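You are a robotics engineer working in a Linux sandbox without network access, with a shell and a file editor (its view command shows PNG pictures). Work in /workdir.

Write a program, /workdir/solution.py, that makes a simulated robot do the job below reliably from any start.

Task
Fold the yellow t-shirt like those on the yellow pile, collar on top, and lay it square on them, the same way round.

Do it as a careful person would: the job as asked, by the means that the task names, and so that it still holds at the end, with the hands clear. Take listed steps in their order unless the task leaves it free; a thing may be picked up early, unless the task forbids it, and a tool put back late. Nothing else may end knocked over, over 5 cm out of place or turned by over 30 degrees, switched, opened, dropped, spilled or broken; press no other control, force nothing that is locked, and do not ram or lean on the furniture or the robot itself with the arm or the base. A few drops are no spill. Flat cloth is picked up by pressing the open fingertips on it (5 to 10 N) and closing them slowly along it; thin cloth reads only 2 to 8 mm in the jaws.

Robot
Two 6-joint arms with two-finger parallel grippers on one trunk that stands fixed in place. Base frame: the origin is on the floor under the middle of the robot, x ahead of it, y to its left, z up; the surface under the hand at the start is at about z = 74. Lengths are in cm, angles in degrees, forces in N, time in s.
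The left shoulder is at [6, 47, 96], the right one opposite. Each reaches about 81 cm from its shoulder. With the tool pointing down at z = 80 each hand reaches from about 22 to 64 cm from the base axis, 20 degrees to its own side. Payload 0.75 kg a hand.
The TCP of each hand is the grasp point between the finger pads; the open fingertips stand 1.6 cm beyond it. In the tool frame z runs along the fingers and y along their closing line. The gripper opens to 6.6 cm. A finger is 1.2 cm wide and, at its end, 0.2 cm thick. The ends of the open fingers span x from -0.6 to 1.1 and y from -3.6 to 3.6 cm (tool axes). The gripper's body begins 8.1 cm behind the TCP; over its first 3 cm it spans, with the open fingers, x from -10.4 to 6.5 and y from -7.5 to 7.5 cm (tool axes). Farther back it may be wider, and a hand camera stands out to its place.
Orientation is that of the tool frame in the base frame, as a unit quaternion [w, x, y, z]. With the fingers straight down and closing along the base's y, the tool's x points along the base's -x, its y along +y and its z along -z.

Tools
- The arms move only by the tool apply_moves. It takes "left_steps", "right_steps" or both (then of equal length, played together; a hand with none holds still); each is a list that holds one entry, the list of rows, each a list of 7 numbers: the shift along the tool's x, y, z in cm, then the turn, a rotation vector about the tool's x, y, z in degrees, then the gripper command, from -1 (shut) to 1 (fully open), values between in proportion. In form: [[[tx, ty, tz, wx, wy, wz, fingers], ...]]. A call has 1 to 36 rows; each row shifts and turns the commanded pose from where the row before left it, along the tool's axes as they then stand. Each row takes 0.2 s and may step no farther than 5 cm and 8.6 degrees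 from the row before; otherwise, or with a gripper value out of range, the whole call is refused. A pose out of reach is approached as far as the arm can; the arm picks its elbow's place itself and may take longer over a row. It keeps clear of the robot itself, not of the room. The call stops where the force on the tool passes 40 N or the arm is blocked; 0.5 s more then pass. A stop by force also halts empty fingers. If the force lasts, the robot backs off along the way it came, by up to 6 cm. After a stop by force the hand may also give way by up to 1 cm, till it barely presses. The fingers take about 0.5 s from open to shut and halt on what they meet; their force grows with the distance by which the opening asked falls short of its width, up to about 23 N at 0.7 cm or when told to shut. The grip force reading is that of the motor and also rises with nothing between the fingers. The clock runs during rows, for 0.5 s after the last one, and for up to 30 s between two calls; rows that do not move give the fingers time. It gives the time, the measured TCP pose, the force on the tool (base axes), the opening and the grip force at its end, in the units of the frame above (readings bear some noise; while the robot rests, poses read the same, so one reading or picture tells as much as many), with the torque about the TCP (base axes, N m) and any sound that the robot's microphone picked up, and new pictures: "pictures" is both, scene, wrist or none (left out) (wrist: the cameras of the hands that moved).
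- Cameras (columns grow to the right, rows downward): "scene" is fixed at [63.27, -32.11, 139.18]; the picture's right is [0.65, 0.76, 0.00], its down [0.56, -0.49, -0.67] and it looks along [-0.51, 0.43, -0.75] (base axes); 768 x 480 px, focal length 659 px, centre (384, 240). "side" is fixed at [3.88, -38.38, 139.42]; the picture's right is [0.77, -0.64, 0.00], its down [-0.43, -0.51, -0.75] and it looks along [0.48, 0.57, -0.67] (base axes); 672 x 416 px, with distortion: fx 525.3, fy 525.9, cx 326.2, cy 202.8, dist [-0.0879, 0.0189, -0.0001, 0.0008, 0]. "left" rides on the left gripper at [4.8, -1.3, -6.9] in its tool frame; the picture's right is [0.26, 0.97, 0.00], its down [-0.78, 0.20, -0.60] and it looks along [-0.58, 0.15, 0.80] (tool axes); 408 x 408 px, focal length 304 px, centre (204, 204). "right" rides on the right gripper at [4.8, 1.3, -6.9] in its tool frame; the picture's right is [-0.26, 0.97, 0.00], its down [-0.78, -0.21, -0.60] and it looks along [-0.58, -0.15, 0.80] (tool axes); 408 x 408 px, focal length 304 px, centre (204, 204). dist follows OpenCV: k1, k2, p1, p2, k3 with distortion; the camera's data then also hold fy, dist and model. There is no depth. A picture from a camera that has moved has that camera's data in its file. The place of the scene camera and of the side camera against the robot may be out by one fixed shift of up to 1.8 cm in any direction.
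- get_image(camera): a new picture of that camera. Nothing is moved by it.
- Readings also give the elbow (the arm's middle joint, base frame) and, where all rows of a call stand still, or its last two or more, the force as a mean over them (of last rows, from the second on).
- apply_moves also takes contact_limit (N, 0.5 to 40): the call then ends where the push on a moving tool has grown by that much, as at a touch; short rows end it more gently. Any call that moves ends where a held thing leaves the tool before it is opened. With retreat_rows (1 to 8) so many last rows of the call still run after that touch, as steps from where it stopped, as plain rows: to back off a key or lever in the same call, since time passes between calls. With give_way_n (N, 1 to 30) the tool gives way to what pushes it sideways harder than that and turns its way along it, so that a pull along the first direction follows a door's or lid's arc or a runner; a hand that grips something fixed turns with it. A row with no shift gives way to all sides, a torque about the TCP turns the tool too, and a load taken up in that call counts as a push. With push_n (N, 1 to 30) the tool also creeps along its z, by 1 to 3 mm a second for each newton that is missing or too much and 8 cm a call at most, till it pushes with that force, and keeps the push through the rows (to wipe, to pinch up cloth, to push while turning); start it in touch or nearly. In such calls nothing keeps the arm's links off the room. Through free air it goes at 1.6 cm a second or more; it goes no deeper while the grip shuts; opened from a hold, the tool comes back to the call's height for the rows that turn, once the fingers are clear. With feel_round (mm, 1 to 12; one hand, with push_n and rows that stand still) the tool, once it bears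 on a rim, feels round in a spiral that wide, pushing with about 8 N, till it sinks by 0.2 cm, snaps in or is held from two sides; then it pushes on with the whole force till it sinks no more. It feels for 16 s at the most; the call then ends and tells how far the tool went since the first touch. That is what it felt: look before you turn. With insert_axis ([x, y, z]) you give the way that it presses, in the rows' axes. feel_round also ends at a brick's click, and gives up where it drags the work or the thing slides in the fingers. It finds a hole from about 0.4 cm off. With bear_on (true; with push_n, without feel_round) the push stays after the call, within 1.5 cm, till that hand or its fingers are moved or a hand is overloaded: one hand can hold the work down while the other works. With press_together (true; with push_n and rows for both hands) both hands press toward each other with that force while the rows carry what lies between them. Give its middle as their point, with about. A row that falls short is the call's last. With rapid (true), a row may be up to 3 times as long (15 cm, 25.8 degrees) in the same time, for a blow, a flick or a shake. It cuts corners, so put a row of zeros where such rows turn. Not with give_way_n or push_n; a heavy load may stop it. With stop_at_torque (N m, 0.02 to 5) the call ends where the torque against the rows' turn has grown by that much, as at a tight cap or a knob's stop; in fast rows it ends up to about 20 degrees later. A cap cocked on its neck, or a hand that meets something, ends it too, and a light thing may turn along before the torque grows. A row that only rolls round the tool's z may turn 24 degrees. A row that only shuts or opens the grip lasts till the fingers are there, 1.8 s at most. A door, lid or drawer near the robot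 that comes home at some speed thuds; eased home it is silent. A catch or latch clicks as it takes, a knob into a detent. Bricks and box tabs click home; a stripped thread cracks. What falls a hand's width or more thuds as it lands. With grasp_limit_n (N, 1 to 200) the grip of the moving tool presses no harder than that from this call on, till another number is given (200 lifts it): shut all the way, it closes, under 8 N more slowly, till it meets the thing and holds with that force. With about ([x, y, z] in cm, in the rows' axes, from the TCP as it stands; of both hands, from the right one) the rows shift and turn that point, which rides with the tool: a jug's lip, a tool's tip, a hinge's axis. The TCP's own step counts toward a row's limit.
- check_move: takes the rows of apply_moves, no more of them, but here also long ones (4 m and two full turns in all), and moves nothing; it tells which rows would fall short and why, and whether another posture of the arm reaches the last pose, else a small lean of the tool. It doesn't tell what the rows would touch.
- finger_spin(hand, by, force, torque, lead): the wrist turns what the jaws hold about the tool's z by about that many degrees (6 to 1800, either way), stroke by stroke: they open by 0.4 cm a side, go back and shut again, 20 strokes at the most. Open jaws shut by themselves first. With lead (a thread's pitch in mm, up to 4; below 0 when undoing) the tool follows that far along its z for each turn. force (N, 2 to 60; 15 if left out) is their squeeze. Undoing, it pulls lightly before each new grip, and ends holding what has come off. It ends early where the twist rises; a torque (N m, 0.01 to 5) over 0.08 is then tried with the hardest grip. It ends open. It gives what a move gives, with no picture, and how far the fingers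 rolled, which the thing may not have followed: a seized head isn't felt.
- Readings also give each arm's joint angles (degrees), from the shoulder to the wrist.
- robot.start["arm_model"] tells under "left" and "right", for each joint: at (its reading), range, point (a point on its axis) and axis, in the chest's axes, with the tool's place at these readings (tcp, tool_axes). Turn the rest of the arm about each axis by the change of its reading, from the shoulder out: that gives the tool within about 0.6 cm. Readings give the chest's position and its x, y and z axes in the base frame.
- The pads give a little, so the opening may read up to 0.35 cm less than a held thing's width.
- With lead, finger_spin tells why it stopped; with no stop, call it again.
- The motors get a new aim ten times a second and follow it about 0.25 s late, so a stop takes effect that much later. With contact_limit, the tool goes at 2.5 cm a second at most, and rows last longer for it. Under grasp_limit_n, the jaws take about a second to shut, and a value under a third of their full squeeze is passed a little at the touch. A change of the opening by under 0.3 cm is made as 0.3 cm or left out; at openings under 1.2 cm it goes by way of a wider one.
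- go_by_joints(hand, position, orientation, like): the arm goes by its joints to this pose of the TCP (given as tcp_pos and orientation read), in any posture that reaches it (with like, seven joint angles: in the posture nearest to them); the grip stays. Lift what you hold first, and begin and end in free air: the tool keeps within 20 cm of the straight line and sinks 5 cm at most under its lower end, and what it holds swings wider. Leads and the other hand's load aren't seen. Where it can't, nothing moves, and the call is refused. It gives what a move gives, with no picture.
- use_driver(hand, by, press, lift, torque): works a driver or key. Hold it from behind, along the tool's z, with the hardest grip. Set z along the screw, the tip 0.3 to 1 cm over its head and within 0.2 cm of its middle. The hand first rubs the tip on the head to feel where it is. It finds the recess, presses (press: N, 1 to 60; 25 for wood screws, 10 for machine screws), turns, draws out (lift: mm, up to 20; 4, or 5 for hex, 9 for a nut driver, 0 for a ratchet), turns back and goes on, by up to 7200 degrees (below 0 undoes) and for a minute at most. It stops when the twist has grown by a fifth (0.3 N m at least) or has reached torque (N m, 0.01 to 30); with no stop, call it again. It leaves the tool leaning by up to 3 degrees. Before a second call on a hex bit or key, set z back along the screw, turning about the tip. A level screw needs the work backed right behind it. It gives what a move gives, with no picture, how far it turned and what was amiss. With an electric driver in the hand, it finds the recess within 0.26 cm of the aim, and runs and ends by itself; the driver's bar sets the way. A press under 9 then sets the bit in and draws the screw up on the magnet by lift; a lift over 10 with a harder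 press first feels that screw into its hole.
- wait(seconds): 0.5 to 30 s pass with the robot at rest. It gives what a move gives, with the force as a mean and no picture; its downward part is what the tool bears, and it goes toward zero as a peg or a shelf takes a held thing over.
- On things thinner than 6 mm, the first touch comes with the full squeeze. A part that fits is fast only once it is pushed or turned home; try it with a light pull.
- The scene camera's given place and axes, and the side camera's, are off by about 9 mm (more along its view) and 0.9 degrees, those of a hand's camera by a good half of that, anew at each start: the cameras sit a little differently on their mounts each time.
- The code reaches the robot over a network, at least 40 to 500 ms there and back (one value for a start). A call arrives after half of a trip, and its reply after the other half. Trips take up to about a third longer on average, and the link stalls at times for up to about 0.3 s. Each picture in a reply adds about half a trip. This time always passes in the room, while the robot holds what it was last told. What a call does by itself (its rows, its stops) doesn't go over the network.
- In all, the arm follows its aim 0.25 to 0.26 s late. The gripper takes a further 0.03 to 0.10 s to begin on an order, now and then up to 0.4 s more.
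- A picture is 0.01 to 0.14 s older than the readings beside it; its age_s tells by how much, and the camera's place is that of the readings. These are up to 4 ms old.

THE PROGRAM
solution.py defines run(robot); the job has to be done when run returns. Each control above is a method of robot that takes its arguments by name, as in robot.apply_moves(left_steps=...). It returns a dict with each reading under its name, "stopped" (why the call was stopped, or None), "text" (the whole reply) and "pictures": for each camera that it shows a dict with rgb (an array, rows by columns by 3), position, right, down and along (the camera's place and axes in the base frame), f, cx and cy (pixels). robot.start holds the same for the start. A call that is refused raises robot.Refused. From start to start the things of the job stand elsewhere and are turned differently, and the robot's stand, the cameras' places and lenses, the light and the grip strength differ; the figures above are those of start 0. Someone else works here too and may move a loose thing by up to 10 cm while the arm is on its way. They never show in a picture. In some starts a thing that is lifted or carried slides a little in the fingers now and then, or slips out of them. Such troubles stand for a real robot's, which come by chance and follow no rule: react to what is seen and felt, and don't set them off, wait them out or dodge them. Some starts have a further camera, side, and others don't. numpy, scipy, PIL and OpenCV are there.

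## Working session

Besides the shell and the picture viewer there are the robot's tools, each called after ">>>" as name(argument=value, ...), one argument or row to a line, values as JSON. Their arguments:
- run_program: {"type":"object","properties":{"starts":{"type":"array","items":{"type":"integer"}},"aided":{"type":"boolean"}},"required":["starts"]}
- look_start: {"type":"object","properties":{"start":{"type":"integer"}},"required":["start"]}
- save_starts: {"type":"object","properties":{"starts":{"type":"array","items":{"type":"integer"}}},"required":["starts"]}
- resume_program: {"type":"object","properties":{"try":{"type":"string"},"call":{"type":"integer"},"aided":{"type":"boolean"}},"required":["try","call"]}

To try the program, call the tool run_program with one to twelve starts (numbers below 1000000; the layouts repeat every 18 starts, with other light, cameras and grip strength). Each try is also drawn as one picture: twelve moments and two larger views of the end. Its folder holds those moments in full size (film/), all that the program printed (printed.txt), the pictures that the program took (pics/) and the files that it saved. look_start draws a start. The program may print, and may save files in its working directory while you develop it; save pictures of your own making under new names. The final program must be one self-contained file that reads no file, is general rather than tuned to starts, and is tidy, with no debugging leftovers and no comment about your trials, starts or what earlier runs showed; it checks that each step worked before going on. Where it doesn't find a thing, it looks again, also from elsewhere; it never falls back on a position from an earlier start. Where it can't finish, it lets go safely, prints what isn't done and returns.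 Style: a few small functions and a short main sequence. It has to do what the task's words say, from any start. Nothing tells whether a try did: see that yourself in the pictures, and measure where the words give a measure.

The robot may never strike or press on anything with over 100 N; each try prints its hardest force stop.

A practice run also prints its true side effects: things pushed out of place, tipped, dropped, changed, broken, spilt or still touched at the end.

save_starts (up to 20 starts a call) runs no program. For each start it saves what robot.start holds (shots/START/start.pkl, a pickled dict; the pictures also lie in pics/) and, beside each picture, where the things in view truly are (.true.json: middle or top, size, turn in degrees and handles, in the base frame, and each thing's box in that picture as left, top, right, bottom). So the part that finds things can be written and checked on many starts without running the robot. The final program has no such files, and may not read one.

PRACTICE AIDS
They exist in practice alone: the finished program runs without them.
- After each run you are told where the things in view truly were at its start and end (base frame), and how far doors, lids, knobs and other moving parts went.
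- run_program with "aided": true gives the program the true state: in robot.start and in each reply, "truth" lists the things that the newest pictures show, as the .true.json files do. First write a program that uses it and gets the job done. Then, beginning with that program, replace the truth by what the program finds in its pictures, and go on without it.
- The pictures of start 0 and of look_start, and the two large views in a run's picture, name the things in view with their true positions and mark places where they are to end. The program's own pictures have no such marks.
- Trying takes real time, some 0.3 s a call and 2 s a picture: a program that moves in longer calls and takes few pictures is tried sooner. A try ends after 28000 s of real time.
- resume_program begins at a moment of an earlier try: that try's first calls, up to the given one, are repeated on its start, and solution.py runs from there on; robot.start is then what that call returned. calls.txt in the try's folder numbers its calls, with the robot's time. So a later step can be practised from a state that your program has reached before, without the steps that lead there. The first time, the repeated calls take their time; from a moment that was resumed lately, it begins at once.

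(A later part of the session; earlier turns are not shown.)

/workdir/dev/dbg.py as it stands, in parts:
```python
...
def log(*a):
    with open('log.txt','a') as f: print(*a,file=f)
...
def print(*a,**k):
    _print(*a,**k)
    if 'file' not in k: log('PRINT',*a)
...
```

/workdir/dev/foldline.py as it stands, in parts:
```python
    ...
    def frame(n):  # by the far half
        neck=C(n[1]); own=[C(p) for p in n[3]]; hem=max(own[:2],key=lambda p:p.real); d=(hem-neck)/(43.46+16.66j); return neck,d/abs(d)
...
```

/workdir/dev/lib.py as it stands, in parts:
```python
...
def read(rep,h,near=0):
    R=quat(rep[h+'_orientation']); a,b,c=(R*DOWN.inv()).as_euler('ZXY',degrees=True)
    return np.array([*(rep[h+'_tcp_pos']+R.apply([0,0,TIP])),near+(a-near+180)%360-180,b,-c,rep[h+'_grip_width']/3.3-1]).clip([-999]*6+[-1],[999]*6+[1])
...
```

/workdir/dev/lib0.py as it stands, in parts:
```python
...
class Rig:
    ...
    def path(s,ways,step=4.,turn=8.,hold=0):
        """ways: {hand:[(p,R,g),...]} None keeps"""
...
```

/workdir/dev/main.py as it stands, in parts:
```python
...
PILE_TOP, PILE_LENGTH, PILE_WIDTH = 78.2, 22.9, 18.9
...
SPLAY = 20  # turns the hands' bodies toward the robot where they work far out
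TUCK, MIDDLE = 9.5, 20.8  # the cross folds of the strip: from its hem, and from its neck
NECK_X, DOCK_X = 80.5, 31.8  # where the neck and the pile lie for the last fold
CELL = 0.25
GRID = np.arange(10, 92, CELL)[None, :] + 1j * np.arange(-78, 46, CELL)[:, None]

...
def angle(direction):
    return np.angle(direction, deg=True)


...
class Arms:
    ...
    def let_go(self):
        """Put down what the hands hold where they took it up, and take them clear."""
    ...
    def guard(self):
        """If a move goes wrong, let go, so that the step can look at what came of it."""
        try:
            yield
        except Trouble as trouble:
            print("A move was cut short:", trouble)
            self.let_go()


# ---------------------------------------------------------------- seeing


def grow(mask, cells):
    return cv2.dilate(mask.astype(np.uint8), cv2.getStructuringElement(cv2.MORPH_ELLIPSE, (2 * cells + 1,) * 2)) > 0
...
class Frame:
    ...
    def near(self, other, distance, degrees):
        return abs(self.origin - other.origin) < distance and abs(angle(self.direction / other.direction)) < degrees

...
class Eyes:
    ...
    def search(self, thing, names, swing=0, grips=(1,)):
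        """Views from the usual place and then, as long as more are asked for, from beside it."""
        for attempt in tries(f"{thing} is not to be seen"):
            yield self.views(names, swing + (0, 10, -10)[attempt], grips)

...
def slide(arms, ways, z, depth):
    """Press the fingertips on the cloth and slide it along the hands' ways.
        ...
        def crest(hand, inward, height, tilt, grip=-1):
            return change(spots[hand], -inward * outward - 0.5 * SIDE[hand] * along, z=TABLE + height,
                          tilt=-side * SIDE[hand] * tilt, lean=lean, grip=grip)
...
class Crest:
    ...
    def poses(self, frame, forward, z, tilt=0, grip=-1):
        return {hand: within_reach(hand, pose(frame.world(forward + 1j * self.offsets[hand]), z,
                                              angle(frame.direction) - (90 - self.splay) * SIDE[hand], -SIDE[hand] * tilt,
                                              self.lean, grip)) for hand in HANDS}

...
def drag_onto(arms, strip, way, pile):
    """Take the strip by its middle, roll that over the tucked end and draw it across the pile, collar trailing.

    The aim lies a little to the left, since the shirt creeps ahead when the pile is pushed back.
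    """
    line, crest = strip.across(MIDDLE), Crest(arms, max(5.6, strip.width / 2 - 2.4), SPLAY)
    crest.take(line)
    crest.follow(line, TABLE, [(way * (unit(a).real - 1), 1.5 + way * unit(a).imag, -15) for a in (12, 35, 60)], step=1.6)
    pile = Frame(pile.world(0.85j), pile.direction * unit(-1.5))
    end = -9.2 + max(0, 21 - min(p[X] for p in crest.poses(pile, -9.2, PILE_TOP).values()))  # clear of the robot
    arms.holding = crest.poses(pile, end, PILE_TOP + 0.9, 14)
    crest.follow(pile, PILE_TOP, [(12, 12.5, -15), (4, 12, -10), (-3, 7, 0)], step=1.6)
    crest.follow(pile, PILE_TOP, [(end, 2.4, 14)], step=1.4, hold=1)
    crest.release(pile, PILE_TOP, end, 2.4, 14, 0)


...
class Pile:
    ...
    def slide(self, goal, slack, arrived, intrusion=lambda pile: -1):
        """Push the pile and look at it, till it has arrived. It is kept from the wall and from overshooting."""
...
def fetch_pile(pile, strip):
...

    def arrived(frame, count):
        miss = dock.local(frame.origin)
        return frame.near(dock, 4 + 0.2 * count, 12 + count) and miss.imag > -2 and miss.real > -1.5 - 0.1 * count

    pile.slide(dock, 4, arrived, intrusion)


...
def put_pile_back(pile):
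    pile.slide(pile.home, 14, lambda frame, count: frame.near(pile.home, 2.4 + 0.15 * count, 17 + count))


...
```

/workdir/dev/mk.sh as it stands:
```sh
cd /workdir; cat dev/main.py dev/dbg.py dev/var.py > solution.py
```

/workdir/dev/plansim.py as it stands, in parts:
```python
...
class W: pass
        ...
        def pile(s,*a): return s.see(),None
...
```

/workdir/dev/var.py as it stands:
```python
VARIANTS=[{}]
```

```bash
cd /workdir && python3 dev/pileerr.py 035; python3 dev/dock.py 033,034,035 1; for s in 108 111 112 113 115 116 117 118 120 122 123 125; do grep -h STRIP runs/035_start$s/log.txt | awk '{printf "%s %s L%s w%s | ",$2,$3,$5,$7}'; echo; done
```

```text
run start x y az | ex ey eaz | lower dx dy daz | neck true | neck in seen, crease
[[ 35.  111.   32.2   0.   -1.   -1.1  -0.6   0.7   0.    0.    0.    8.8   1.5   9.9   2.  -12.4]
 [ 35.  112.   32.1   1.3   4.   -0.2   0.   -1.3   0.    0.    0.    9.   -0.8   9.2  -0.6 -12. ]
 [ 35.  115.   33.3  -0.9   4.   -0.9   0.5   0.6   0.    0.    0.   10.6   1.1  11.5   0.4 -10.3]
 [ 35.  116.   32.8   1.    2.   -0.6  -0.8  -1.    0.    0.    0.   10.1   0.8  10.7   1.8 -10.8]
 [ 35.  117.   32.6   0.3   4.   -0.4  -0.1  -2.3   0.    0.    0.   10.5   1.7  10.9   2.2  -9.9]
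 [ 35.  118.   32.5   0.9  -1.   -0.8  -0.6   0.    0.    0.    0.   11.5   1.6  12.3   2.2 -10.8]
 [ 35.  122.   32.7  -1.3   3.   -1.5   0.    0.5   0.    0.    0.   10.1   1.8  11.6   1.6 -11.1]
 [ 35.  123.   32.9   1.6  -2.    0.2  -0.5   0.2   0.    0.    0.    9.8   1.8   9.6   2.3 -11.7]
 [ 35.  125.   32.6   0.6   4.   -0.8  -0.1  -0.9   0.    0.    0.   10.4   0.4  11.1   0.6 -11.4]]
[ 35.  117.7  32.6   0.4   1.9  -0.7  -0.2  -0.4   0.    0.    0.   10.1   1.1  10.8   1.4 -11.2] 
 [0.  4.6 0.3 0.9 2.4 0.5 0.4 1.  0.  0.  0.  0.8 0.8 1.  1.  0.8]
run start pileX | pile err x y a | neck err x y | pinch u | hands x y | crease-h neck-h crease y-h
[[ 33.   72.   33.4  -1.3   6.    4.6  -0.6   0.3  21.  -11.    5.6  -0.6  21.7  -5.3]
 [ 33.   73.   32.5  -0.4   0.1   0.5  -0.7   0.3  20.8  -9.4   0.4  -2.2  20.2  -0.9]
 [ 33.   75.   31.9  -0.8   9.2 -10.2  -0.5  -0.8  21.   -8.9  11.3  -3.1  19.3 -11.3]
 [ 33.   76.   31.3  -0.4  -0.3   0.6   0.1  -0.7  20.3  -9.6  -0.1  -1.7  19.2   0.4]
 [ 33.   77.   37.2  -4.4  13.6 -27.9  -0.9  -0.1  21.4  -5.7  18.8  -6.9  15.3 -19.6]
 [ 33.   79.   33.3  -0.8   0.3   2.4  -1.    1.2  21.5  -9.7   0.4  -1.1  20.8  -0.9]
 [ 33.   80.   33.   -0.5  -1.   -1.   -0.5  -1.2  20.6  -9.4  -0.1  -1.4  20.3   0.8]
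 [ 33.   81.   31.6   0.9  -0.1  -1.7  -0.1  -1.   20.6  -8.1   0.5  -0.8  19.3   0.4]
 [ 33.   82.   36.2  -2.8  15.  -18.1  -0.3  -2.   20.6  -6.1  18.3  -4.6  16.5 -17.8]
 [ 33.   84.   34.3  -1.4  -0.7   1.4  -1.9   0.2  22.4 -10.7  -0.5  -3.2  21.6   0.5]
 [ 33.   87.   32.6  -0.1  -1.2   0.8  -0.6  -2.1  20.9  -9.1  -1.1  -1.8  20.5   0.7]
 [ 33.   89.   33.   -0.1  -0.3   0.5  -1.   -1.6  21.6  -9.2  -0.1  -1.9  20.5   0.8]
 [ 34.  101.   32.4  -0.3  -0.8  -1.5   0.6  -2.1  20.1  -9.5   0.5  -1.1  18.9   1. ]
 [ 34.  102.   33.6  -1.1  -0.2   0.2  -0.4  -1.3  21.  -10.1   1.   -2.8  20.5  -0.7]
 [ 34.  103.   32.5  -0.4   0.2  -0.2  -0.5   0.4  20.6  -9.8   1.4  -1.7  19.1  -0.1]
 [ 34.  106.   32.3   0.6  -0.4  -3.   -0.6  -1.8  21.3  -8.5   1.3  -1.1  19.8   0.6]
 [ 34.   90.   32.9  -0.5  14.7   3.6  -1.2  -1.   21.2 -11.3  15.4  -0.1  22.7 -14.2]
 [ 34.   91.   38.4  -6.   13.4 -26.9  -0.3  -1.4  20.8  -5.6  19.9  -6.5  14.9 -19. ]
 [ 34.   92.   32.   -1.1   0.2   0.3  -0.5  -0.3  20.5 -10.4   1.4  -0.9  19.8  -0.6]
 [ 34.   93.   37.3  -5.6  16.6 -20.7  -0.9   0.3  21.1  -7.2  22.1  -6.3  15.7 -22.7]
 [ 34.   94.   31.7  -0.6   0.   -0.5  -0.8  -0.3  21.2 -10.    1.3  -2.2  19.7   0.5]
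 [ 34.   96.   33.1   0.   -0.9  -0.4   1.   -2.3  19.6  -9.1   0.4  -1.4  17.9   0.6]
 [ 34.   98.   33.8  -0.4  -0.6   3.1  -1.5  -1.1  22.   -9.8   0.4  -1.7  20.8   0.3]
 [ 35.  108.   31.3   0.5  16.7   2.1  -0.6  -1.1  20.8  -9.5  17.8  -1.2  21.1 -16.7]
 [ 35.  111.   32.2  -1.1  -0.6   0.7  -0.1  -1.4  20.3 -10.3   0.3  -2.8  19.1   0.6]
 [ 35.  112.   31.1   0.8   0.1  -2.3   0.2  -0.7  20.6  -8.3   1.4  -2.7  18.3   0.1]
 [ 35.  113.   37.3  -3.6  15.2 -30.3  -0.8   0.1  21.1  -4.6  21.   -6.5  15.1 -20.7]
 [ 35.  115.   33.3  -0.9   0.5   0.6  -1.1   0.5  21.5  -9.9   1.3  -1.2  20.5  -0.4]
 [ 35.  116.   32.8  -0.6  -0.8  -1.   -0.4  -1.9  21.1  -9.6   0.6  -1.7  19.7   0.5]
 [ 35.  117.   32.6  -0.4  -0.1  -2.3  -0.2  -1.3  20.6  -9.    1.2  -1.2  19.6  -0.1]
 [ 35.  118.   32.5  -0.8  -0.6   0.   -1.1  -1.5  21.8  -9.5   0.3  -1.9  20.9   1.1]
 [ 35.  120.   36.4  -4.5  17.1  -9.3  -1.1   0.3  20.9  -9.6  20.1  -4.1  19.3 -19.9]
 [ 35.  122.   32.7  -1.5   0.    0.5  -1.   -0.3  21.6 -10.3   1.1  -2.1  20.4   0.2]
 [ 35.  123.   32.9   0.2  -0.5   0.2   0.2  -2.4  20.5  -9.1   0.5  -2.3  18.9   0.2]
 [ 35.  125.   32.6  -0.8  -0.1  -0.9  -0.9  -0.5  20.8  -9.5   1.1  -2.4  19.9   0.5]]
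[33.37 -1.15  3.71 -3.89 -0.57 -0.82 20.95 -9.07  5.3  -2.43 19.37 -4.6 ] 
 [1.87 1.68 6.61 9.14 0.56 0.92 0.54 1.51 7.87 1.74 1.85 8.12]
44.6+17.2j 90.0 L42.2 w15.8 | 69.7+2.1j 2.5 L41.7 w15.3 | 79.0-0.4j -1.9 L40.1 w15.5 | 77.2+0.7j 0.0 L31.0 w15.5 | 77.0+0.7j -0.0 L30.2 w15.5 | 
45.1+21.1j 87.8 L42.6 w16.0 | 69.5-0.7j -1.5 L42.3 w15.8 | 79.0-0.3j -0.6 L41.3 w15.8 | 78.3-0.7j -0.9 L34.0 w15.5 | 78.3-0.8j -1.3 L32.1 w15.5 | 
45.7+16.7j 90.8 L42.0 w16.0 | 70.1-0.6j -3.7 L42.0 w15.8 | 79.0-0.4j -2.0 L40.9 w15.8 | 77.0-0.2j -1.1 L31.5 w15.8 | 77.1-0.6j -2.3 L30.1 w15.8 | 
44.7+21.0j 89.2 L41.5 w15.9 | 69.5+0.5j -0.4 L41.5 w15.8 | 79.0+0.2j -0.0 L40.3 w16.1 | 77.0+0.4j -0.0 L32.8 w16.4 | 77.0+0.3j -0.7 L28.3 w16.4 | 
43.3+22.1j 95.0 L41.7 w18.1 | 68.5+1.8j 1.3 L40.5 w17.8 | 80.0+0.5j 1.0 L40.0 w18.8 | 78.0+0.1j -0.0 L30.8 w17.5 | 78.0+0.1j -0.0 L30.8 w17.8 | 
46.2+21.3j 89.7 L42.3 w15.8 | 70.0+0.9j 0.6 L41.7 w15.3 | 79.3-0.2j -1.0 L40.3 w15.5 | 77.3-0.0j -1.1 L31.8 w16.0 | 77.3+0.0j -0.9 L30.1 w16.0 | 
46.4+21.8j 90.0 L42.3 w16.3 | 70.2+2.7j 1.8 L42.0 w15.8 | 79.5+0.0j -1.6 L40.9 w16.3 | 77.3+0.1j -0.8 L31.0 w16.5 | 77.2+0.5j 0.0 L30.0 w17.0 | 
45.3+20.8j 88.9 L40.8 w16.0 | 70.5+0.5j -0.0 L41.0 w15.5 | 79.0-0.3j -0.0 L40.0 w16.0 | 76.8-1.2j -3.5 L31.0 w15.3 | 76.8-1.0j -2.7 L30.2 w15.3 | 
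44.2+21.3j 89.5 L42.5 w14.9 | 67.0-0.3j -0.7 L40.0 w14.8 | 81.2-0.2j -1.2 L40.8 w15.0 | 79.7-0.8j -3.0 L32.7 w15.3 | 79.5-0.8j -3.1 L32.5 w15.1 | 
43.7+20.7j 90.5 L42.5 w15.8 | 69.2+0.3j 0.0 L42.0 w15.8 | 80.0-0.3j 0.0 L41.5 w15.8 | 77.5+0.4j 1.5 L32.8 w15.8 | 77.5+0.4j 1.4 L31.3 w15.8 | 
46.1+21.1j 87.4 L42.9 w15.8 | 70.0-0.4j -1.8 L42.4 w15.5 | 79.3-0.0j -0.0 L41.3 w15.8 | 77.3-0.5j -2.7 L32.7 w16.0 | 77.3-0.7j -3.2 L29.3 w16.0 | 
45.1+21.8j 89.1 L41.3 w15.8 | 69.5+0.5j -0.8 L41.0 w15.8 | 79.3+0.1j -0.0 L40.3 w16.3 | 76.8+0.4j -0.0 L31.0 w15.8 | 76.8+0.4j -0.0 L30.0 w15.8 | 
```

```bash
cd /workdir && cat dev/endcheck.py | head -30; grep -rl "side effect" runs --include=*.txt --include=*.json | head -3; cat > dev/home.py <<'E'
# where the two pile shirts end against where they stood, and what was seen
import re,glob,sys,numpy as np
np.set_printoptions(precision=1,suppress=True,linewidth=200)
C=lambda p:complex(*p[:2]); R=[]
import pickle,json
for run in sys.argv[1].split(','):
  for f in sorted(glob.glob(f'/workdir/runs/{run}_start*/log.txt')):
    s=int(re.search(r'start(\d+)',f)[1]); L=open(f).read().split('\n'); T=[eval(l[l.index('['):]) for l in L if l.startswith('LOOK')]
    P=[l.split() for l in L if l.startswith('PILE')]
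    if not any('put_pile' in l for l in L): continue
    row=[int(run),s]
    for top in (1,0):
        g=lambda t:[e for e in t if e[0]!='neck' and (e[0][2]>76)==top]
        k=[i for i,l in enumerate([l for l in L if l.startswith('LOOK')]) if 'first_pile' in l][0]
        a=[e for t in T[:k+1] for e in g(t)]; b=g(T[-1])
        row+=[abs(C(b[0][0])-C(a[0][0])),b[0][1]-a[0][1]] if a and b else [np.nan]*2
    row+=[abs(complex(P[-1][2])-complex(P[0][2])),(float(P[-1][3])-float(P[0][3])+90)%180-90,sum(l.startswith('PUSH') for l in L)]
    R.append(row)
R=np.array(R); k=np.argsort(-np.nan_to_num(np.fmax(R[:,2]+.2*abs(R[:,3]),R[:,4]+.2*abs(R[:,5])))); print(len(R),'run start | top shift turn | lower shift turn | seen shift turn | pushes'); print(R[k[:14]]); print(np.nanmean(abs(R),0))
E
python3 dev/home.py 024,025,026,029,033,034,035
```

```text
import sys,re,glob,os,numpy as np
sys.path.insert(0,'/workdir/dev'); from off import *
from multiprocessing import Pool
def one(run):
    L=open(f'/workdir/runs/{run}/log.txt').read().split('\n'); n=None
    for i,l in enumerate(L):
        if l.startswith('LOOK') and any('drag_onto' in k for k in L[:i]): n=int(l.split()[1]); p=L[i+1].split(); pile=m.Frame(complex(p[2]),m.unit(float(p[3]))); break
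    os.chdir('/tmp'); V,_=calib(run)
    cnt=0; j=0
    for l in L[:i+1]:
        if l.startswith('LOOK'): pass
    # the laid look is the last two-hand look with the pile at the dock
    two=[v for v in V[1:] if len(v)==2]; best=None
    for v in two[::-1]:
        F,sc=m.match_pile(v,pile,79.2)
        if abs(F.origin-pile.origin)<1.5 and sc>.3: best=v; break
    out=[]
    for z in (77,79.5):
        c=pile.local(np.concatenate([s.cells for s in m.shapes(best,[z]) if abs(s.middle-pile.origin)<25]))
        out.append('z%.0f x %.1f %.1f y %.1f %.1f'%(z,*np.percentile(c.real,(.3,99.7)),*np.percentile(c.imag,(.3,99.7))))
    return run+' '+' | '.join(out)
runs=[os.path.basename(f) for r in sys.argv[1].split(',') for f in sorted(glob.glob(f'/workdir/runs/{r}_start*'))]
with Pool(2) as p:
    for r in p.imap(one,runs): print(r,flush=True)
83 run start | top shift turn | lower shift turn | seen shift turn | pushes
[[ 25.   19.    3.2   9.    1.8  12.   44.9 -31.6   8. ]
 [ 24.    0.    2.5 -10.    1.3  -8.   50.5  34.7   6. ]
 [ 24.   14.    1.6   5.    2.3   9.   43.1   2.3   4. ]
 [ 33.   89.    2.2   5.    2.5   6.   48.2 -28.4   7. ]
 [ 33.   73.    1.6  10.    1.1  12.   46.4 -34.    8. ]
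 [ 25.   18.    2.4   6.    1.9   0.   51.3  34.2   9. ]
 [ 25.   23.    2.5   0.    2.7   4.   47.2 -31.5   7. ]
 [ 26.   36.    1.5 -10.    0.8  -7.   52.1  18.1   8. ]
 [ 29.   63.    1.1   8.    1.1  12.   44.6 -26.7   8. ]
 [ 25.   27.    2.4   5.    1.5   6.   43.9 -18.2   8. ]
 [ 33.   81.    2.3   5.    nan   nan  42.7 -20.7   8. ]
 [ 35.  111.    0.5  14.    nan   nan  47.8 -10.6   6. ]
 [ 33.   75.    1.3   9.    nan   nan  47.5 -19.    6. ]
 [ 26.   41.    0.9 -10.    1.7  -7.   46.2 -31.    7. ]]
[29.4 61.5  1.1  5.   1.4  4.8 44.3 21.3  6.7]
```

```bash
cd /workdir && cat dev/plansim.py
```

```text
# planner with noisy pushes: python3 plansim.py seeds 'dict(...)' ...
import sys,importlib.util,numpy as np,time,contextlib,os
os.environ['OMP_NUM_THREADS']='1'
from multiprocessing import Pool
sp=importlib.util.spec_from_file_location('s','/workdir/dev/main.py'); m=importlib.util.module_from_spec(sp); sp.loader.exec_module(m)
F=m.Frame
PILES={0:(37.2,-45.5,-57),1:(42.4,-41.2,-121),2:(34.1,-44,-75),3:(44.6,-45.1,-113),4:(57.6,-51.8,-117),5:(38.7,-43.3,-117),6:(50.4,-37.5,-76),7:(46,-45,-71),8:(39.8,-42.4,-120),9:(44.9,-42.2,-114),10:(37.8,-45.2,-109),11:(58.3,-47.7,-89),12:(41.6,-41.2,-82),13:(35.8,-37.7,-58),14:(37.1,-38.7,-88),15:(51.7,-41.6,-113),16:(39,-47.8,-103),17:(36.3,-45,-118)}
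class W: pass
def one(a):
    s,seed,var=a; m.__dict__.update(var); rng=np.random.default_rng(seed*100+s); n=rng.normal
    x,y,az=PILES[s]; W.P=H=F(x+1j*y,m.unit(az+90)); bias=n()*.7+1j*n()*.6; rec=[]
    class A:
        guard=contextlib.nullcontext
    class E:
        def see(s): return F(W.P.origin+bias+(n()+1j*n())*.2,W.P.direction*m.unit(n()*1.2))
        def first_pile(s): return s.see()
        def pile(s,*a): return s.see(),None
    def push(A,p,lean):
        L=abs(p.chord); k=max(0,L+n()*.85-.1)/L; e=p.at(k)[0]; d=p.at(.5)[2]
        W.P=F(e.origin-bias+1j*d*(n()*min(.7,.08*L)-.35*p.chord.imag),e.direction*m.unit(n()*min(3.3,.35*L)+.09*L*np.sign(d.imag)-.5*(p.turn*(abs(p.offset)>p.room))*(1-p.room/max(abs(p.offset),1e-6))))
        rec.append((L,min(p.strain(h) for h in m.HANDS),p.side.real<-.5,f'{W.P.origin:.0f}/{m.angle(W.P.direction):.0f}'))
    m.push_pile=push; pile=m.Pile(A(),E()); st=W(); st.frame=F(79.7+1j*n(),m.unit(180+2*n())); st.length=32+n(); st.width=16.3; ok=1
    try: m.fetch_pile(pile,st)
    except m.Trouble: ok=0
    n1=len(rec); dock=W.P
    try: m.put_pile_back(pile)
    except m.Trouble: ok=0
    return s,ok,n1,len(rec)-n1,max(r[1] for r in rec),sum(r[2] for r in rec),abs(W.P.origin-H.origin),abs(m.angle(W.P.direction/H.direction)),dock.origin.real,abs(dock.origin.imag-st.frame.origin.imag),abs(m.angle(dock.direction)),sum(r[0] for r in rec),' '.join(r[3] for r in rec)
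np.set_printoptions(precision=1,suppress=True,linewidth=200)
for v in sys.argv[2:]:
    t=time.time()
    with Pool(2) as p: R=p.map(one,[(s,k,eval(v)) for s in range(18) for k in range(int(sys.argv[1]))])
    A=np.array([r[:-1] for r in R],float)
    print(v,'fails',int((1-A[:,1]).sum()),'n %.2f %.2f max %d %d'%(*A[:,2:4].mean(0),*A[:,2:4].max(0)),'strain',np.percentile(A[:,4],(50,90,100)),'collar',A[:,5].sum(),'home',np.percentile(A[:,6],(90,100)),np.percentile(A[:,7],(90,100)),'dock x',np.percentile(A[:,8],(0,10,90,100)),'y',np.percentile(A[:,9],(50,90,100)),'a',np.percentile(A[:,10],(50,90,100)),'len %.0f'%A[:,11].mean(),'%.0fs'%(time.time()-t),flush=True)
    for r in sorted(R,key=lambda r:-(r[2]+r[3]+r[4]/3))[:int(os.environ.get('V',0))]: print('  ',r[0],r[2:4],round(r[4],1),r[-1].replace('j',''))
```

```bash
cd /workdir && python3 dev/plansim.py 4 'dict()'; python3 - <<'E'
import sys; sys.path.insert(0,'/workdir/dev'); from ed import *
rep('''    pile.slide(pile.home, 14, lambda frame, count: frame.near(pile.home, 2.4 + 0.15 * count, 17 + count))
''','''    def arrived(frame, count):
        distance, turn = abs(frame.origin - pile.home.origin), angle(frame.direction / pile.home.direction)
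        return np.hypot(distance, 0.2 * turn) < 2.5 + 0.12 * count

    pile.slide(pile.home, 10, arrived)
''')
rep('TUCK, MIDDLE = 9.5, 20.8','TUCK, MIDDLE = 9.2, 20.4')
rep('''end = -9.2 + max(0, 21 - min(p[X] for p in crest.poses(pile, -9.2, PILE_TOP).values()))''','''end = -8.9 + max(0, 21 - min(p[X] for p in crest.poses(pile, -8.9, PILE_TOP).values()))''')
E
python3 dev/plansim.py 4 'dict()'
```

```text
dict() fails 0 n 2.76 2.71 max 6 4 strain [0.2 3.8 7.2] collar 3.0 home [2.1 2.5] [12.3 17.6] dock x [28.7 30.4 32.8 33.8] y [1.4 3.  4.6] a [ 3.7  9.9 12.3] len 95 153s
dict() fails 0 n 2.76 2.85 max 6 5 strain [0.2 3.9 7.2] collar 3.0 home [1.7 2.5] [11.5 14.2] dock x [28.7 30.4 32.8 33.8] y [1.4 3.  4.6] a [ 3.7  9.9 12.3] len 96 174s
```

```bash
cd /workdir && python3 dev/foldline.py 035; for s in 115 120 111; do echo $s; grep -h "CALIB\|PROF\|FIT\|PINCH\|fold_side/pinch/shut_on" runs/035_start$s/log.txt | head -17 | cut -c1-175; done; python3 dev/pick.py 035 115,120,111 spin,f1,f2,shove,tuck,laid 1900
```

```text
l 12 mean [-6.04 -6.79 -7.11  0.25  2.  ] sd [0.89 0.49 0.24 1.19 0.  ]
  fold - pinch in true frame: sd 0.86 slope [0.36 0.65] r 0.49 res 0.75
  fold - pinch in seen frame: sd 0.75 slope [0.3  0.99] r 0.48 res 0.66
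r 12 mean [-7.75 -7.8  -7.77  0.13  2.  ] sd [0.54 0.39 0.33 1.67 0.  ]
  fold - pinch in true frame: sd 0.55 slope [-0.08  0.07] r -0.25 res 0.54
  fold - pinch in seen frame: sd 0.60 slope [-0.2   0.05] r -0.57 res 0.50
115
CALIB 0.42 [-0.1  0.3  0.1  4.7  3.4  3.1] [ 0.1 -0.  -0.3 -0.3  0.3 -1.8] [ 0.1 -0.3  0.3  2.   5.8  3. ]
PROF 45.0+22.0j -90.0 u -1.5 42.5 lo [-13.8 -22.5 -24.  -19.3 -15.3 -14.8 -14.3 -14. ] hi [19.5 22.7 20.2 13.5 16.2 17.2 17.5  1.7]
FIT turn_crosswise/locate 43.9+22.2j -85.4 misfit 1.30 from 43.2+22.2j -85.0
FIT turn_crosswise/locate 44.1+22.1j -85.6 misfit 0.72 from 43.9+22.2j -85.4
 14 fold_side/pinch/shut_on t=39 l [ 37.1  17.6  74.9 -84.3   0.3 -10.6   0. ] off [ 0.1  0.  -0.6 -0.2  0.2  0.2] F [-2.3  2.4 13.4] w 3.31 
 14 fold_side/pinch/shut_on t=39 r [ 40.  -19.4  75.   97.3  -4.1 -12.7   0. ] off [ 0.   0.  -0.6  0.4 -0.4  0.9] F [-2.9 -1.  14.1] w 3.33 
 15 fold_side/pinch/shut_on t=47 l [ 37.3  17.6  74.4 -84.5   0.5 -10.4  -1. ] off [ 0.1 -0.   0.   0.1  0.2  0. ] F [0.7 1.  8.5] w 0.32 
 15 fold_side/pinch/shut_on t=47 r [ 40.1 -19.4  74.4  97.7  -4.5 -11.8  -1. ] off [-0.  -0.1  0.  -0.3 -0.  -0.2] F [-2.5 -0.8  9.2] w 0.32 
PINCH {'l': 0.32, 'r': 0.32}
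PROF 47.9+21.8j -90.0 u -1.5 42.2 lo [-13.9 -13.9 -13.4 -12.9 -12.1 -12.1 -11.6 -11.1] hi [14.1 17.9 10.4 10.4 11.4 11.9 12.6 -1.9]
FIT fold_sides/locate_by_half 40.0+21.7j -83.2 misfit 0.95 from 40.8+22.7j -85.6
 22 fold_side/pinch/shut_on t=66 l [ 50.5  19.   74.9 -82.   -0.6  13.5   0. ] off [ 0.  -0.  -0.5  0.6 -0.1  0.3] F [-4.9  2.7  8.5] w 3.31 
 22 fold_side/pinch/shut_on t=66 r [ 53.4 -18.4  74.8  98.2  -2.8   9.2   0. ] off [ 0.1 -0.  -0.8 -0.5  0.2 -0.1] F [-5.  -2.8 10. ] w 3.34 
 23 fold_side/pinch/shut_on t=73 l [ 50.5  19.   74.4 -81.4  -0.6  13.7  -1. ] off [ 0.2 -0.2  0.  -0.3  0.1  0.3] F [-2.9  1.7  8. ] w 0.32 
 23 fold_side/pinch/shut_on t=73 r [ 53.4 -18.4  74.   97.7  -2.6   9.1  -1. ] off [ 0.1  0.1 -0.   0.3 -0.2  0.3] F [-4.6 -2.9  8.1] w 0.58 
PINCH {'l': 0.32, 'r': 0.58}
PROF 45.1+21.8j -90.0 u -1.5 42.0 lo [-10.1  -9.8  -9.6  -9.1  -8.6  -8.3  -7.8  -7.3] hi [ 7.2  7.7  8.4  9.2  9.7 10.2 10.4  1.4]
120
CALIB 0.48 [ 0.1  0.2  0.3 -2.  -0.2 -0.7] [ 0.  -0.5  0.1  3.5  0.   1.8] [-0.1  0.3  0.2 -1.9 -1.5 -0.6]
PROF 44.7+21.2j -90.0 u -1.5 43.0 lo [-13.7 -22.7 -23.9 -19.7 -15.7 -15.7 -15.7 -15.4] hi [16.3 24.6 21.6 15.8 16.1 16.3 16.3 16.6]
FIT turn_crosswise/locate 43.5+21.8j -87.6 misfit 0.70 from 42.8+21.6j -85.0
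FIT turn_crosswise/locate 44.3+21.3j -87.8 misfit 0.69 from 43.5+21.8j -87.6
 14 fold_side/pinch/shut_on t=39 l [ 37.2  16.5  74.8 -86.9   0.3  -6.4   0. ] off [ 0.1 -0.1 -0.7 -0.   0.5  0.7] F [-3.3  3.3 13.6] w 3.32 
 14 fold_side/pinch/shut_on t=39 r [ 37.9 -19.8  74.9  90.2   0.8  -8.2   0. ] off [ 0.1 -0.2 -0.6  0.2 -0.2  0.7] F [-4.7 -3.3 14.1] w 3.31 
 15 fold_side/pinch/shut_on t=43 l [ 37.3  16.4  74.2 -87.    0.8  -5.7  -1. ] off [ 0.1 -0.   0.  -0.   0.1  0.1] F [-2.3  1.7  7.9] w 0.31 
 15 fold_side/pinch/shut_on t=43 r [ 37.9 -20.   74.2  90.4   0.6  -7.5  -1. ] off [ 0.   0.   0.  -0.2 -0.  -0. ] F [-1.3 -1.   9.2] w 0.36 
PINCH {'l': 0.31, 'r': 0.36}
PROF 47.1+21.5j -90.0 u -1.5 42.5 lo [-12.9 -12.9 -12.6 -12.9 -12.9 -12.9 -12.6 -12.1] hi [10.6 19.4 16.9 10.6 10.6 10.9 10.9 10.9]
FIT fold_sides/locate_by_half 40.6+21.9j -88.4 misfit 0.60 from 40.4+22.5j -87.8
 22 fold_side/pinch/shut_on t=61 l [ 51.2  17.8  75.  -86.7   1.9  16.8   0. ] off [-0.   0.1 -0.2  0.2 -0.3 -0.4] F [-4.   2.3  9.8] w 3.28 
 22 fold_side/pinch/shut_on t=61 r [ 49.9 -18.6  75.   89.6   0.5  16.    0. ] off [-0.  -0.  -0.2 -0.   0.  -0.1] F [-4.1 -2.5  7.9] w 3.29 
 23 fold_side/pinch/shut_on t=65 l [ 51.2  17.9  74.8 -86.6   1.6  16.4  -1. ] off [ 0.2 -0.1  0.  -0.   0.2  0.4] F [-2.4  2.1  8.8] w 0.31 
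 23 fold_side/pinch/shut_on t=65 r [ 49.9 -18.6  74.8  89.6   0.5  15.9  -1. ] off [ 0.3  0.2  0.  -0.1 -0.3  0.3] F [-1.8 -1.6  8.2] w 0.24 
PINCH {'l': 0.31, 'r': 0.24}
PROF 44.0+21.2j -90.0 u -1.5 42.5 lo [-7.7 -7.5 -7.2 -7.5 -7.5 -7.5 -7.5 -7.5] hi [7.8 7.8 7.5 7.5 7.3 7.3 7.3 7.3]
111
CALIB 0.5 [-0.1 -0.5 -0.6 -2.9 -1.5  1.7] [ 0.   0.4  0.9  2.9 -0.7 -0.9] [ 0.1  0.2 -0.9 -1.3 -2.6  1.9]
PROF 44.8+21.5j -90.0 u -1.5 43.0 lo [-14.  -23.5 -23.3 -16.  -16.  -16.3 -16.3 -16.3] hi [16.2 25.  22.7 16.  16.2 16.2 16.2 16.2]
FIT turn_crosswise/locate 44.3+21.8j -89.2 misfit 0.59 from 44.8+21.7j -90.0
FIT turn_crosswise/locate 45.0+21.4j -89.6 misfit 0.61 from 44.3+21.8j -89.2
 14 fold_side/pinch/shut_on t=39 l [ 37.6  17.2  74.8 -86.   -0.2  -7.5   0. ] off [-0.  -0.2 -0.6  0.   0.2  0.8] F [-3.3  2.5 12.2] w 3.33 
 14 fold_side/pinch/shut_on t=39 r [ 37.  -19.7  74.9  85.6   1.8  -9.3   0. ] off [ 0.   0.1 -0.7  0.2 -0.4  1. ] F [-3.1 -2.2 15.2] w 3.34 
 15 fold_side/pinch/shut_on t=52 l [ 37.6  17.   74.2 -86.   -0.   -6.7  -1. ] off [ 0.2 -0.1 -0.  -0.2  0.3  0.2] F [-1.3  0.9  8.5] w 0.3 
 15 fold_side/pinch/shut_on t=52 r [ 37.  -19.6  74.2  85.8   1.3  -8.3  -1. ] off [ 0.1 -0.1  0.  -0.3 -0.2 -0.3] F [-0.5 -0.6  7.8] w 0.36 
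PINCH {'l': 0.3, 'r': 0.36}
PROF 47.4+21.2j -90.0 u -1.5 43.0 lo [-12.4 -12.4 -12.7 -12.9 -13.2 -13.2 -12.9 -13.2] hi [10.8 19.8 17.3 10.6 10.6 10.6 10.6 10.8]
FIT fold_sides/locate_by_half 41.5+21.8j -89.9 misfit 0.61 from 41.3+21.9j -89.6
 22 fold_side/pinch/shut_on t=70 l [ 51.7  17.6  75.  -86.1  -0.2  16.3   0. ] off [ 0.1  0.1 -0.2  0.4 -0.1 -0.3] F [-2.8  2.   8.5] w 3.24 
 22 fold_side/pinch/shut_on t=70 r [ 49.4 -19.1  75.   86.1   2.8  15.8   0. ] off [ 0.1  0.  -0.3 -0.1  0.4  0.2] F [-3.9 -1.8  8.5] w 3.29 
 23 fold_side/pinch/shut_on t=73 l [ 51.8  17.7  74.8 -85.7  -0.4  16.   -1. ] off [ 0.2 -0.1 -0.  -0.2  0.3  0.2] F [-1.8  2.5  9. ] w 0.29 
 23 fold_side/pinch/shut_on t=73 r [ 49.5 -19.1  74.7  85.9   3.2  16.   -1. ] off [ 0.1  0.1  0.  -0.1 -0.3  0.2] F [-0.4 -0.6  8.4] w 0.34 
PINCH {'l': 0.29, 'r': 0.34}
PROF 44.3+20.8j -90.0 u -1.5 42.8 lo [-7.5 -7.5 -7.5 -7.8 -8.  -8.3 -8.5 -9.3] hi [8.7 8.5 8.2 8.2 7.7 7.5 7.5 7. ]
```

View /tmp/a.png

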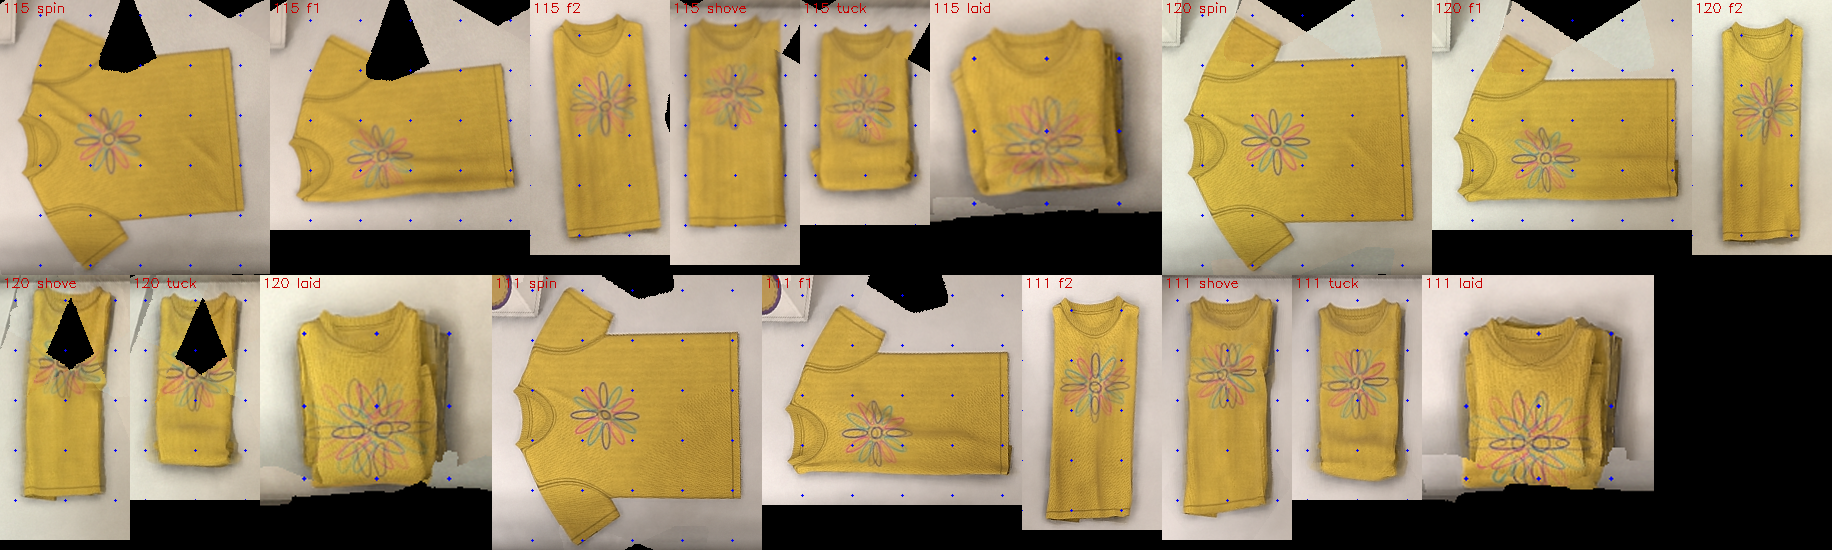

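```bash
cd /workdir && grep -l CRASH runs/0[23]*/log.txt; python3 - <<'E'
import sys; sys.path.insert(0,'/workdir/dev'); from ed import *
rep('''    except Trouble as trouble:
        arms.let_go()
        print("Not done:", trouble)''','''    except (Trouble, ValueError, IndexError) as trouble:  # the latter two from cloth of a shape that fits no model
        arms.let_go()
        print("Not done:", trouble)''')
rep('''# ---------------------------------------------------------------- seeing


def grow''','''# ---------------------------------------------------------------- seeing

def grow''')
rep('''NECK_X, DOCK_X = 80.5, 31.8  # where the neck and the pile lie for the last fold
''','''NECK_X, DOCK_X = 80.5, 31.8  # where the neck and the pile lie for the last fold
LAY_END = -8.9  # where the hands put the last fold down, from the middle of the pile
''')
rep('''end = -8.9 + max(0, 21 - min(p[X] for p in crest.poses(pile, -8.9, PILE_TOP).values()))''','''end = LAY_END + max(0, 21 - min(p[X] for p in crest.poses(pile, LAY_END, PILE_TOP).values()))''')
E
sh dev/mk.sh; python3 dev/dry2.py 1 11 2>&1 | tail; echo; cp dev/main.py dev/main_036.py; cp dev/main.py solution.py; wc solution.py; awk 'length>130' solution.py | wc -l; python3 -m pyflakes solution.py 2>&1 | head -3
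```

```text
runs/021_start11/log.txt
runs/021_start3/log.txt
== 1 42.4 -41.2 -31  31-36/-17(c16)  32-18/7(c7)  30-0/-5(c7)  30-6/-4(c9)  32/-2(c7)  37-17/31(c8)  42-44/-16(c9)  42-41/-26(c7)  7s
== 11 58.3 -47.7 1  50-29/48(c11)  42-24/63(c6)  33-10/11(c11)  32+1/3(c6)  37-16/26(c7)  49-50/18(c9)  58-47/7(c7)  7s|
  971  5965 47395 solution.py
1
python3.13: No module named pyflakes
```

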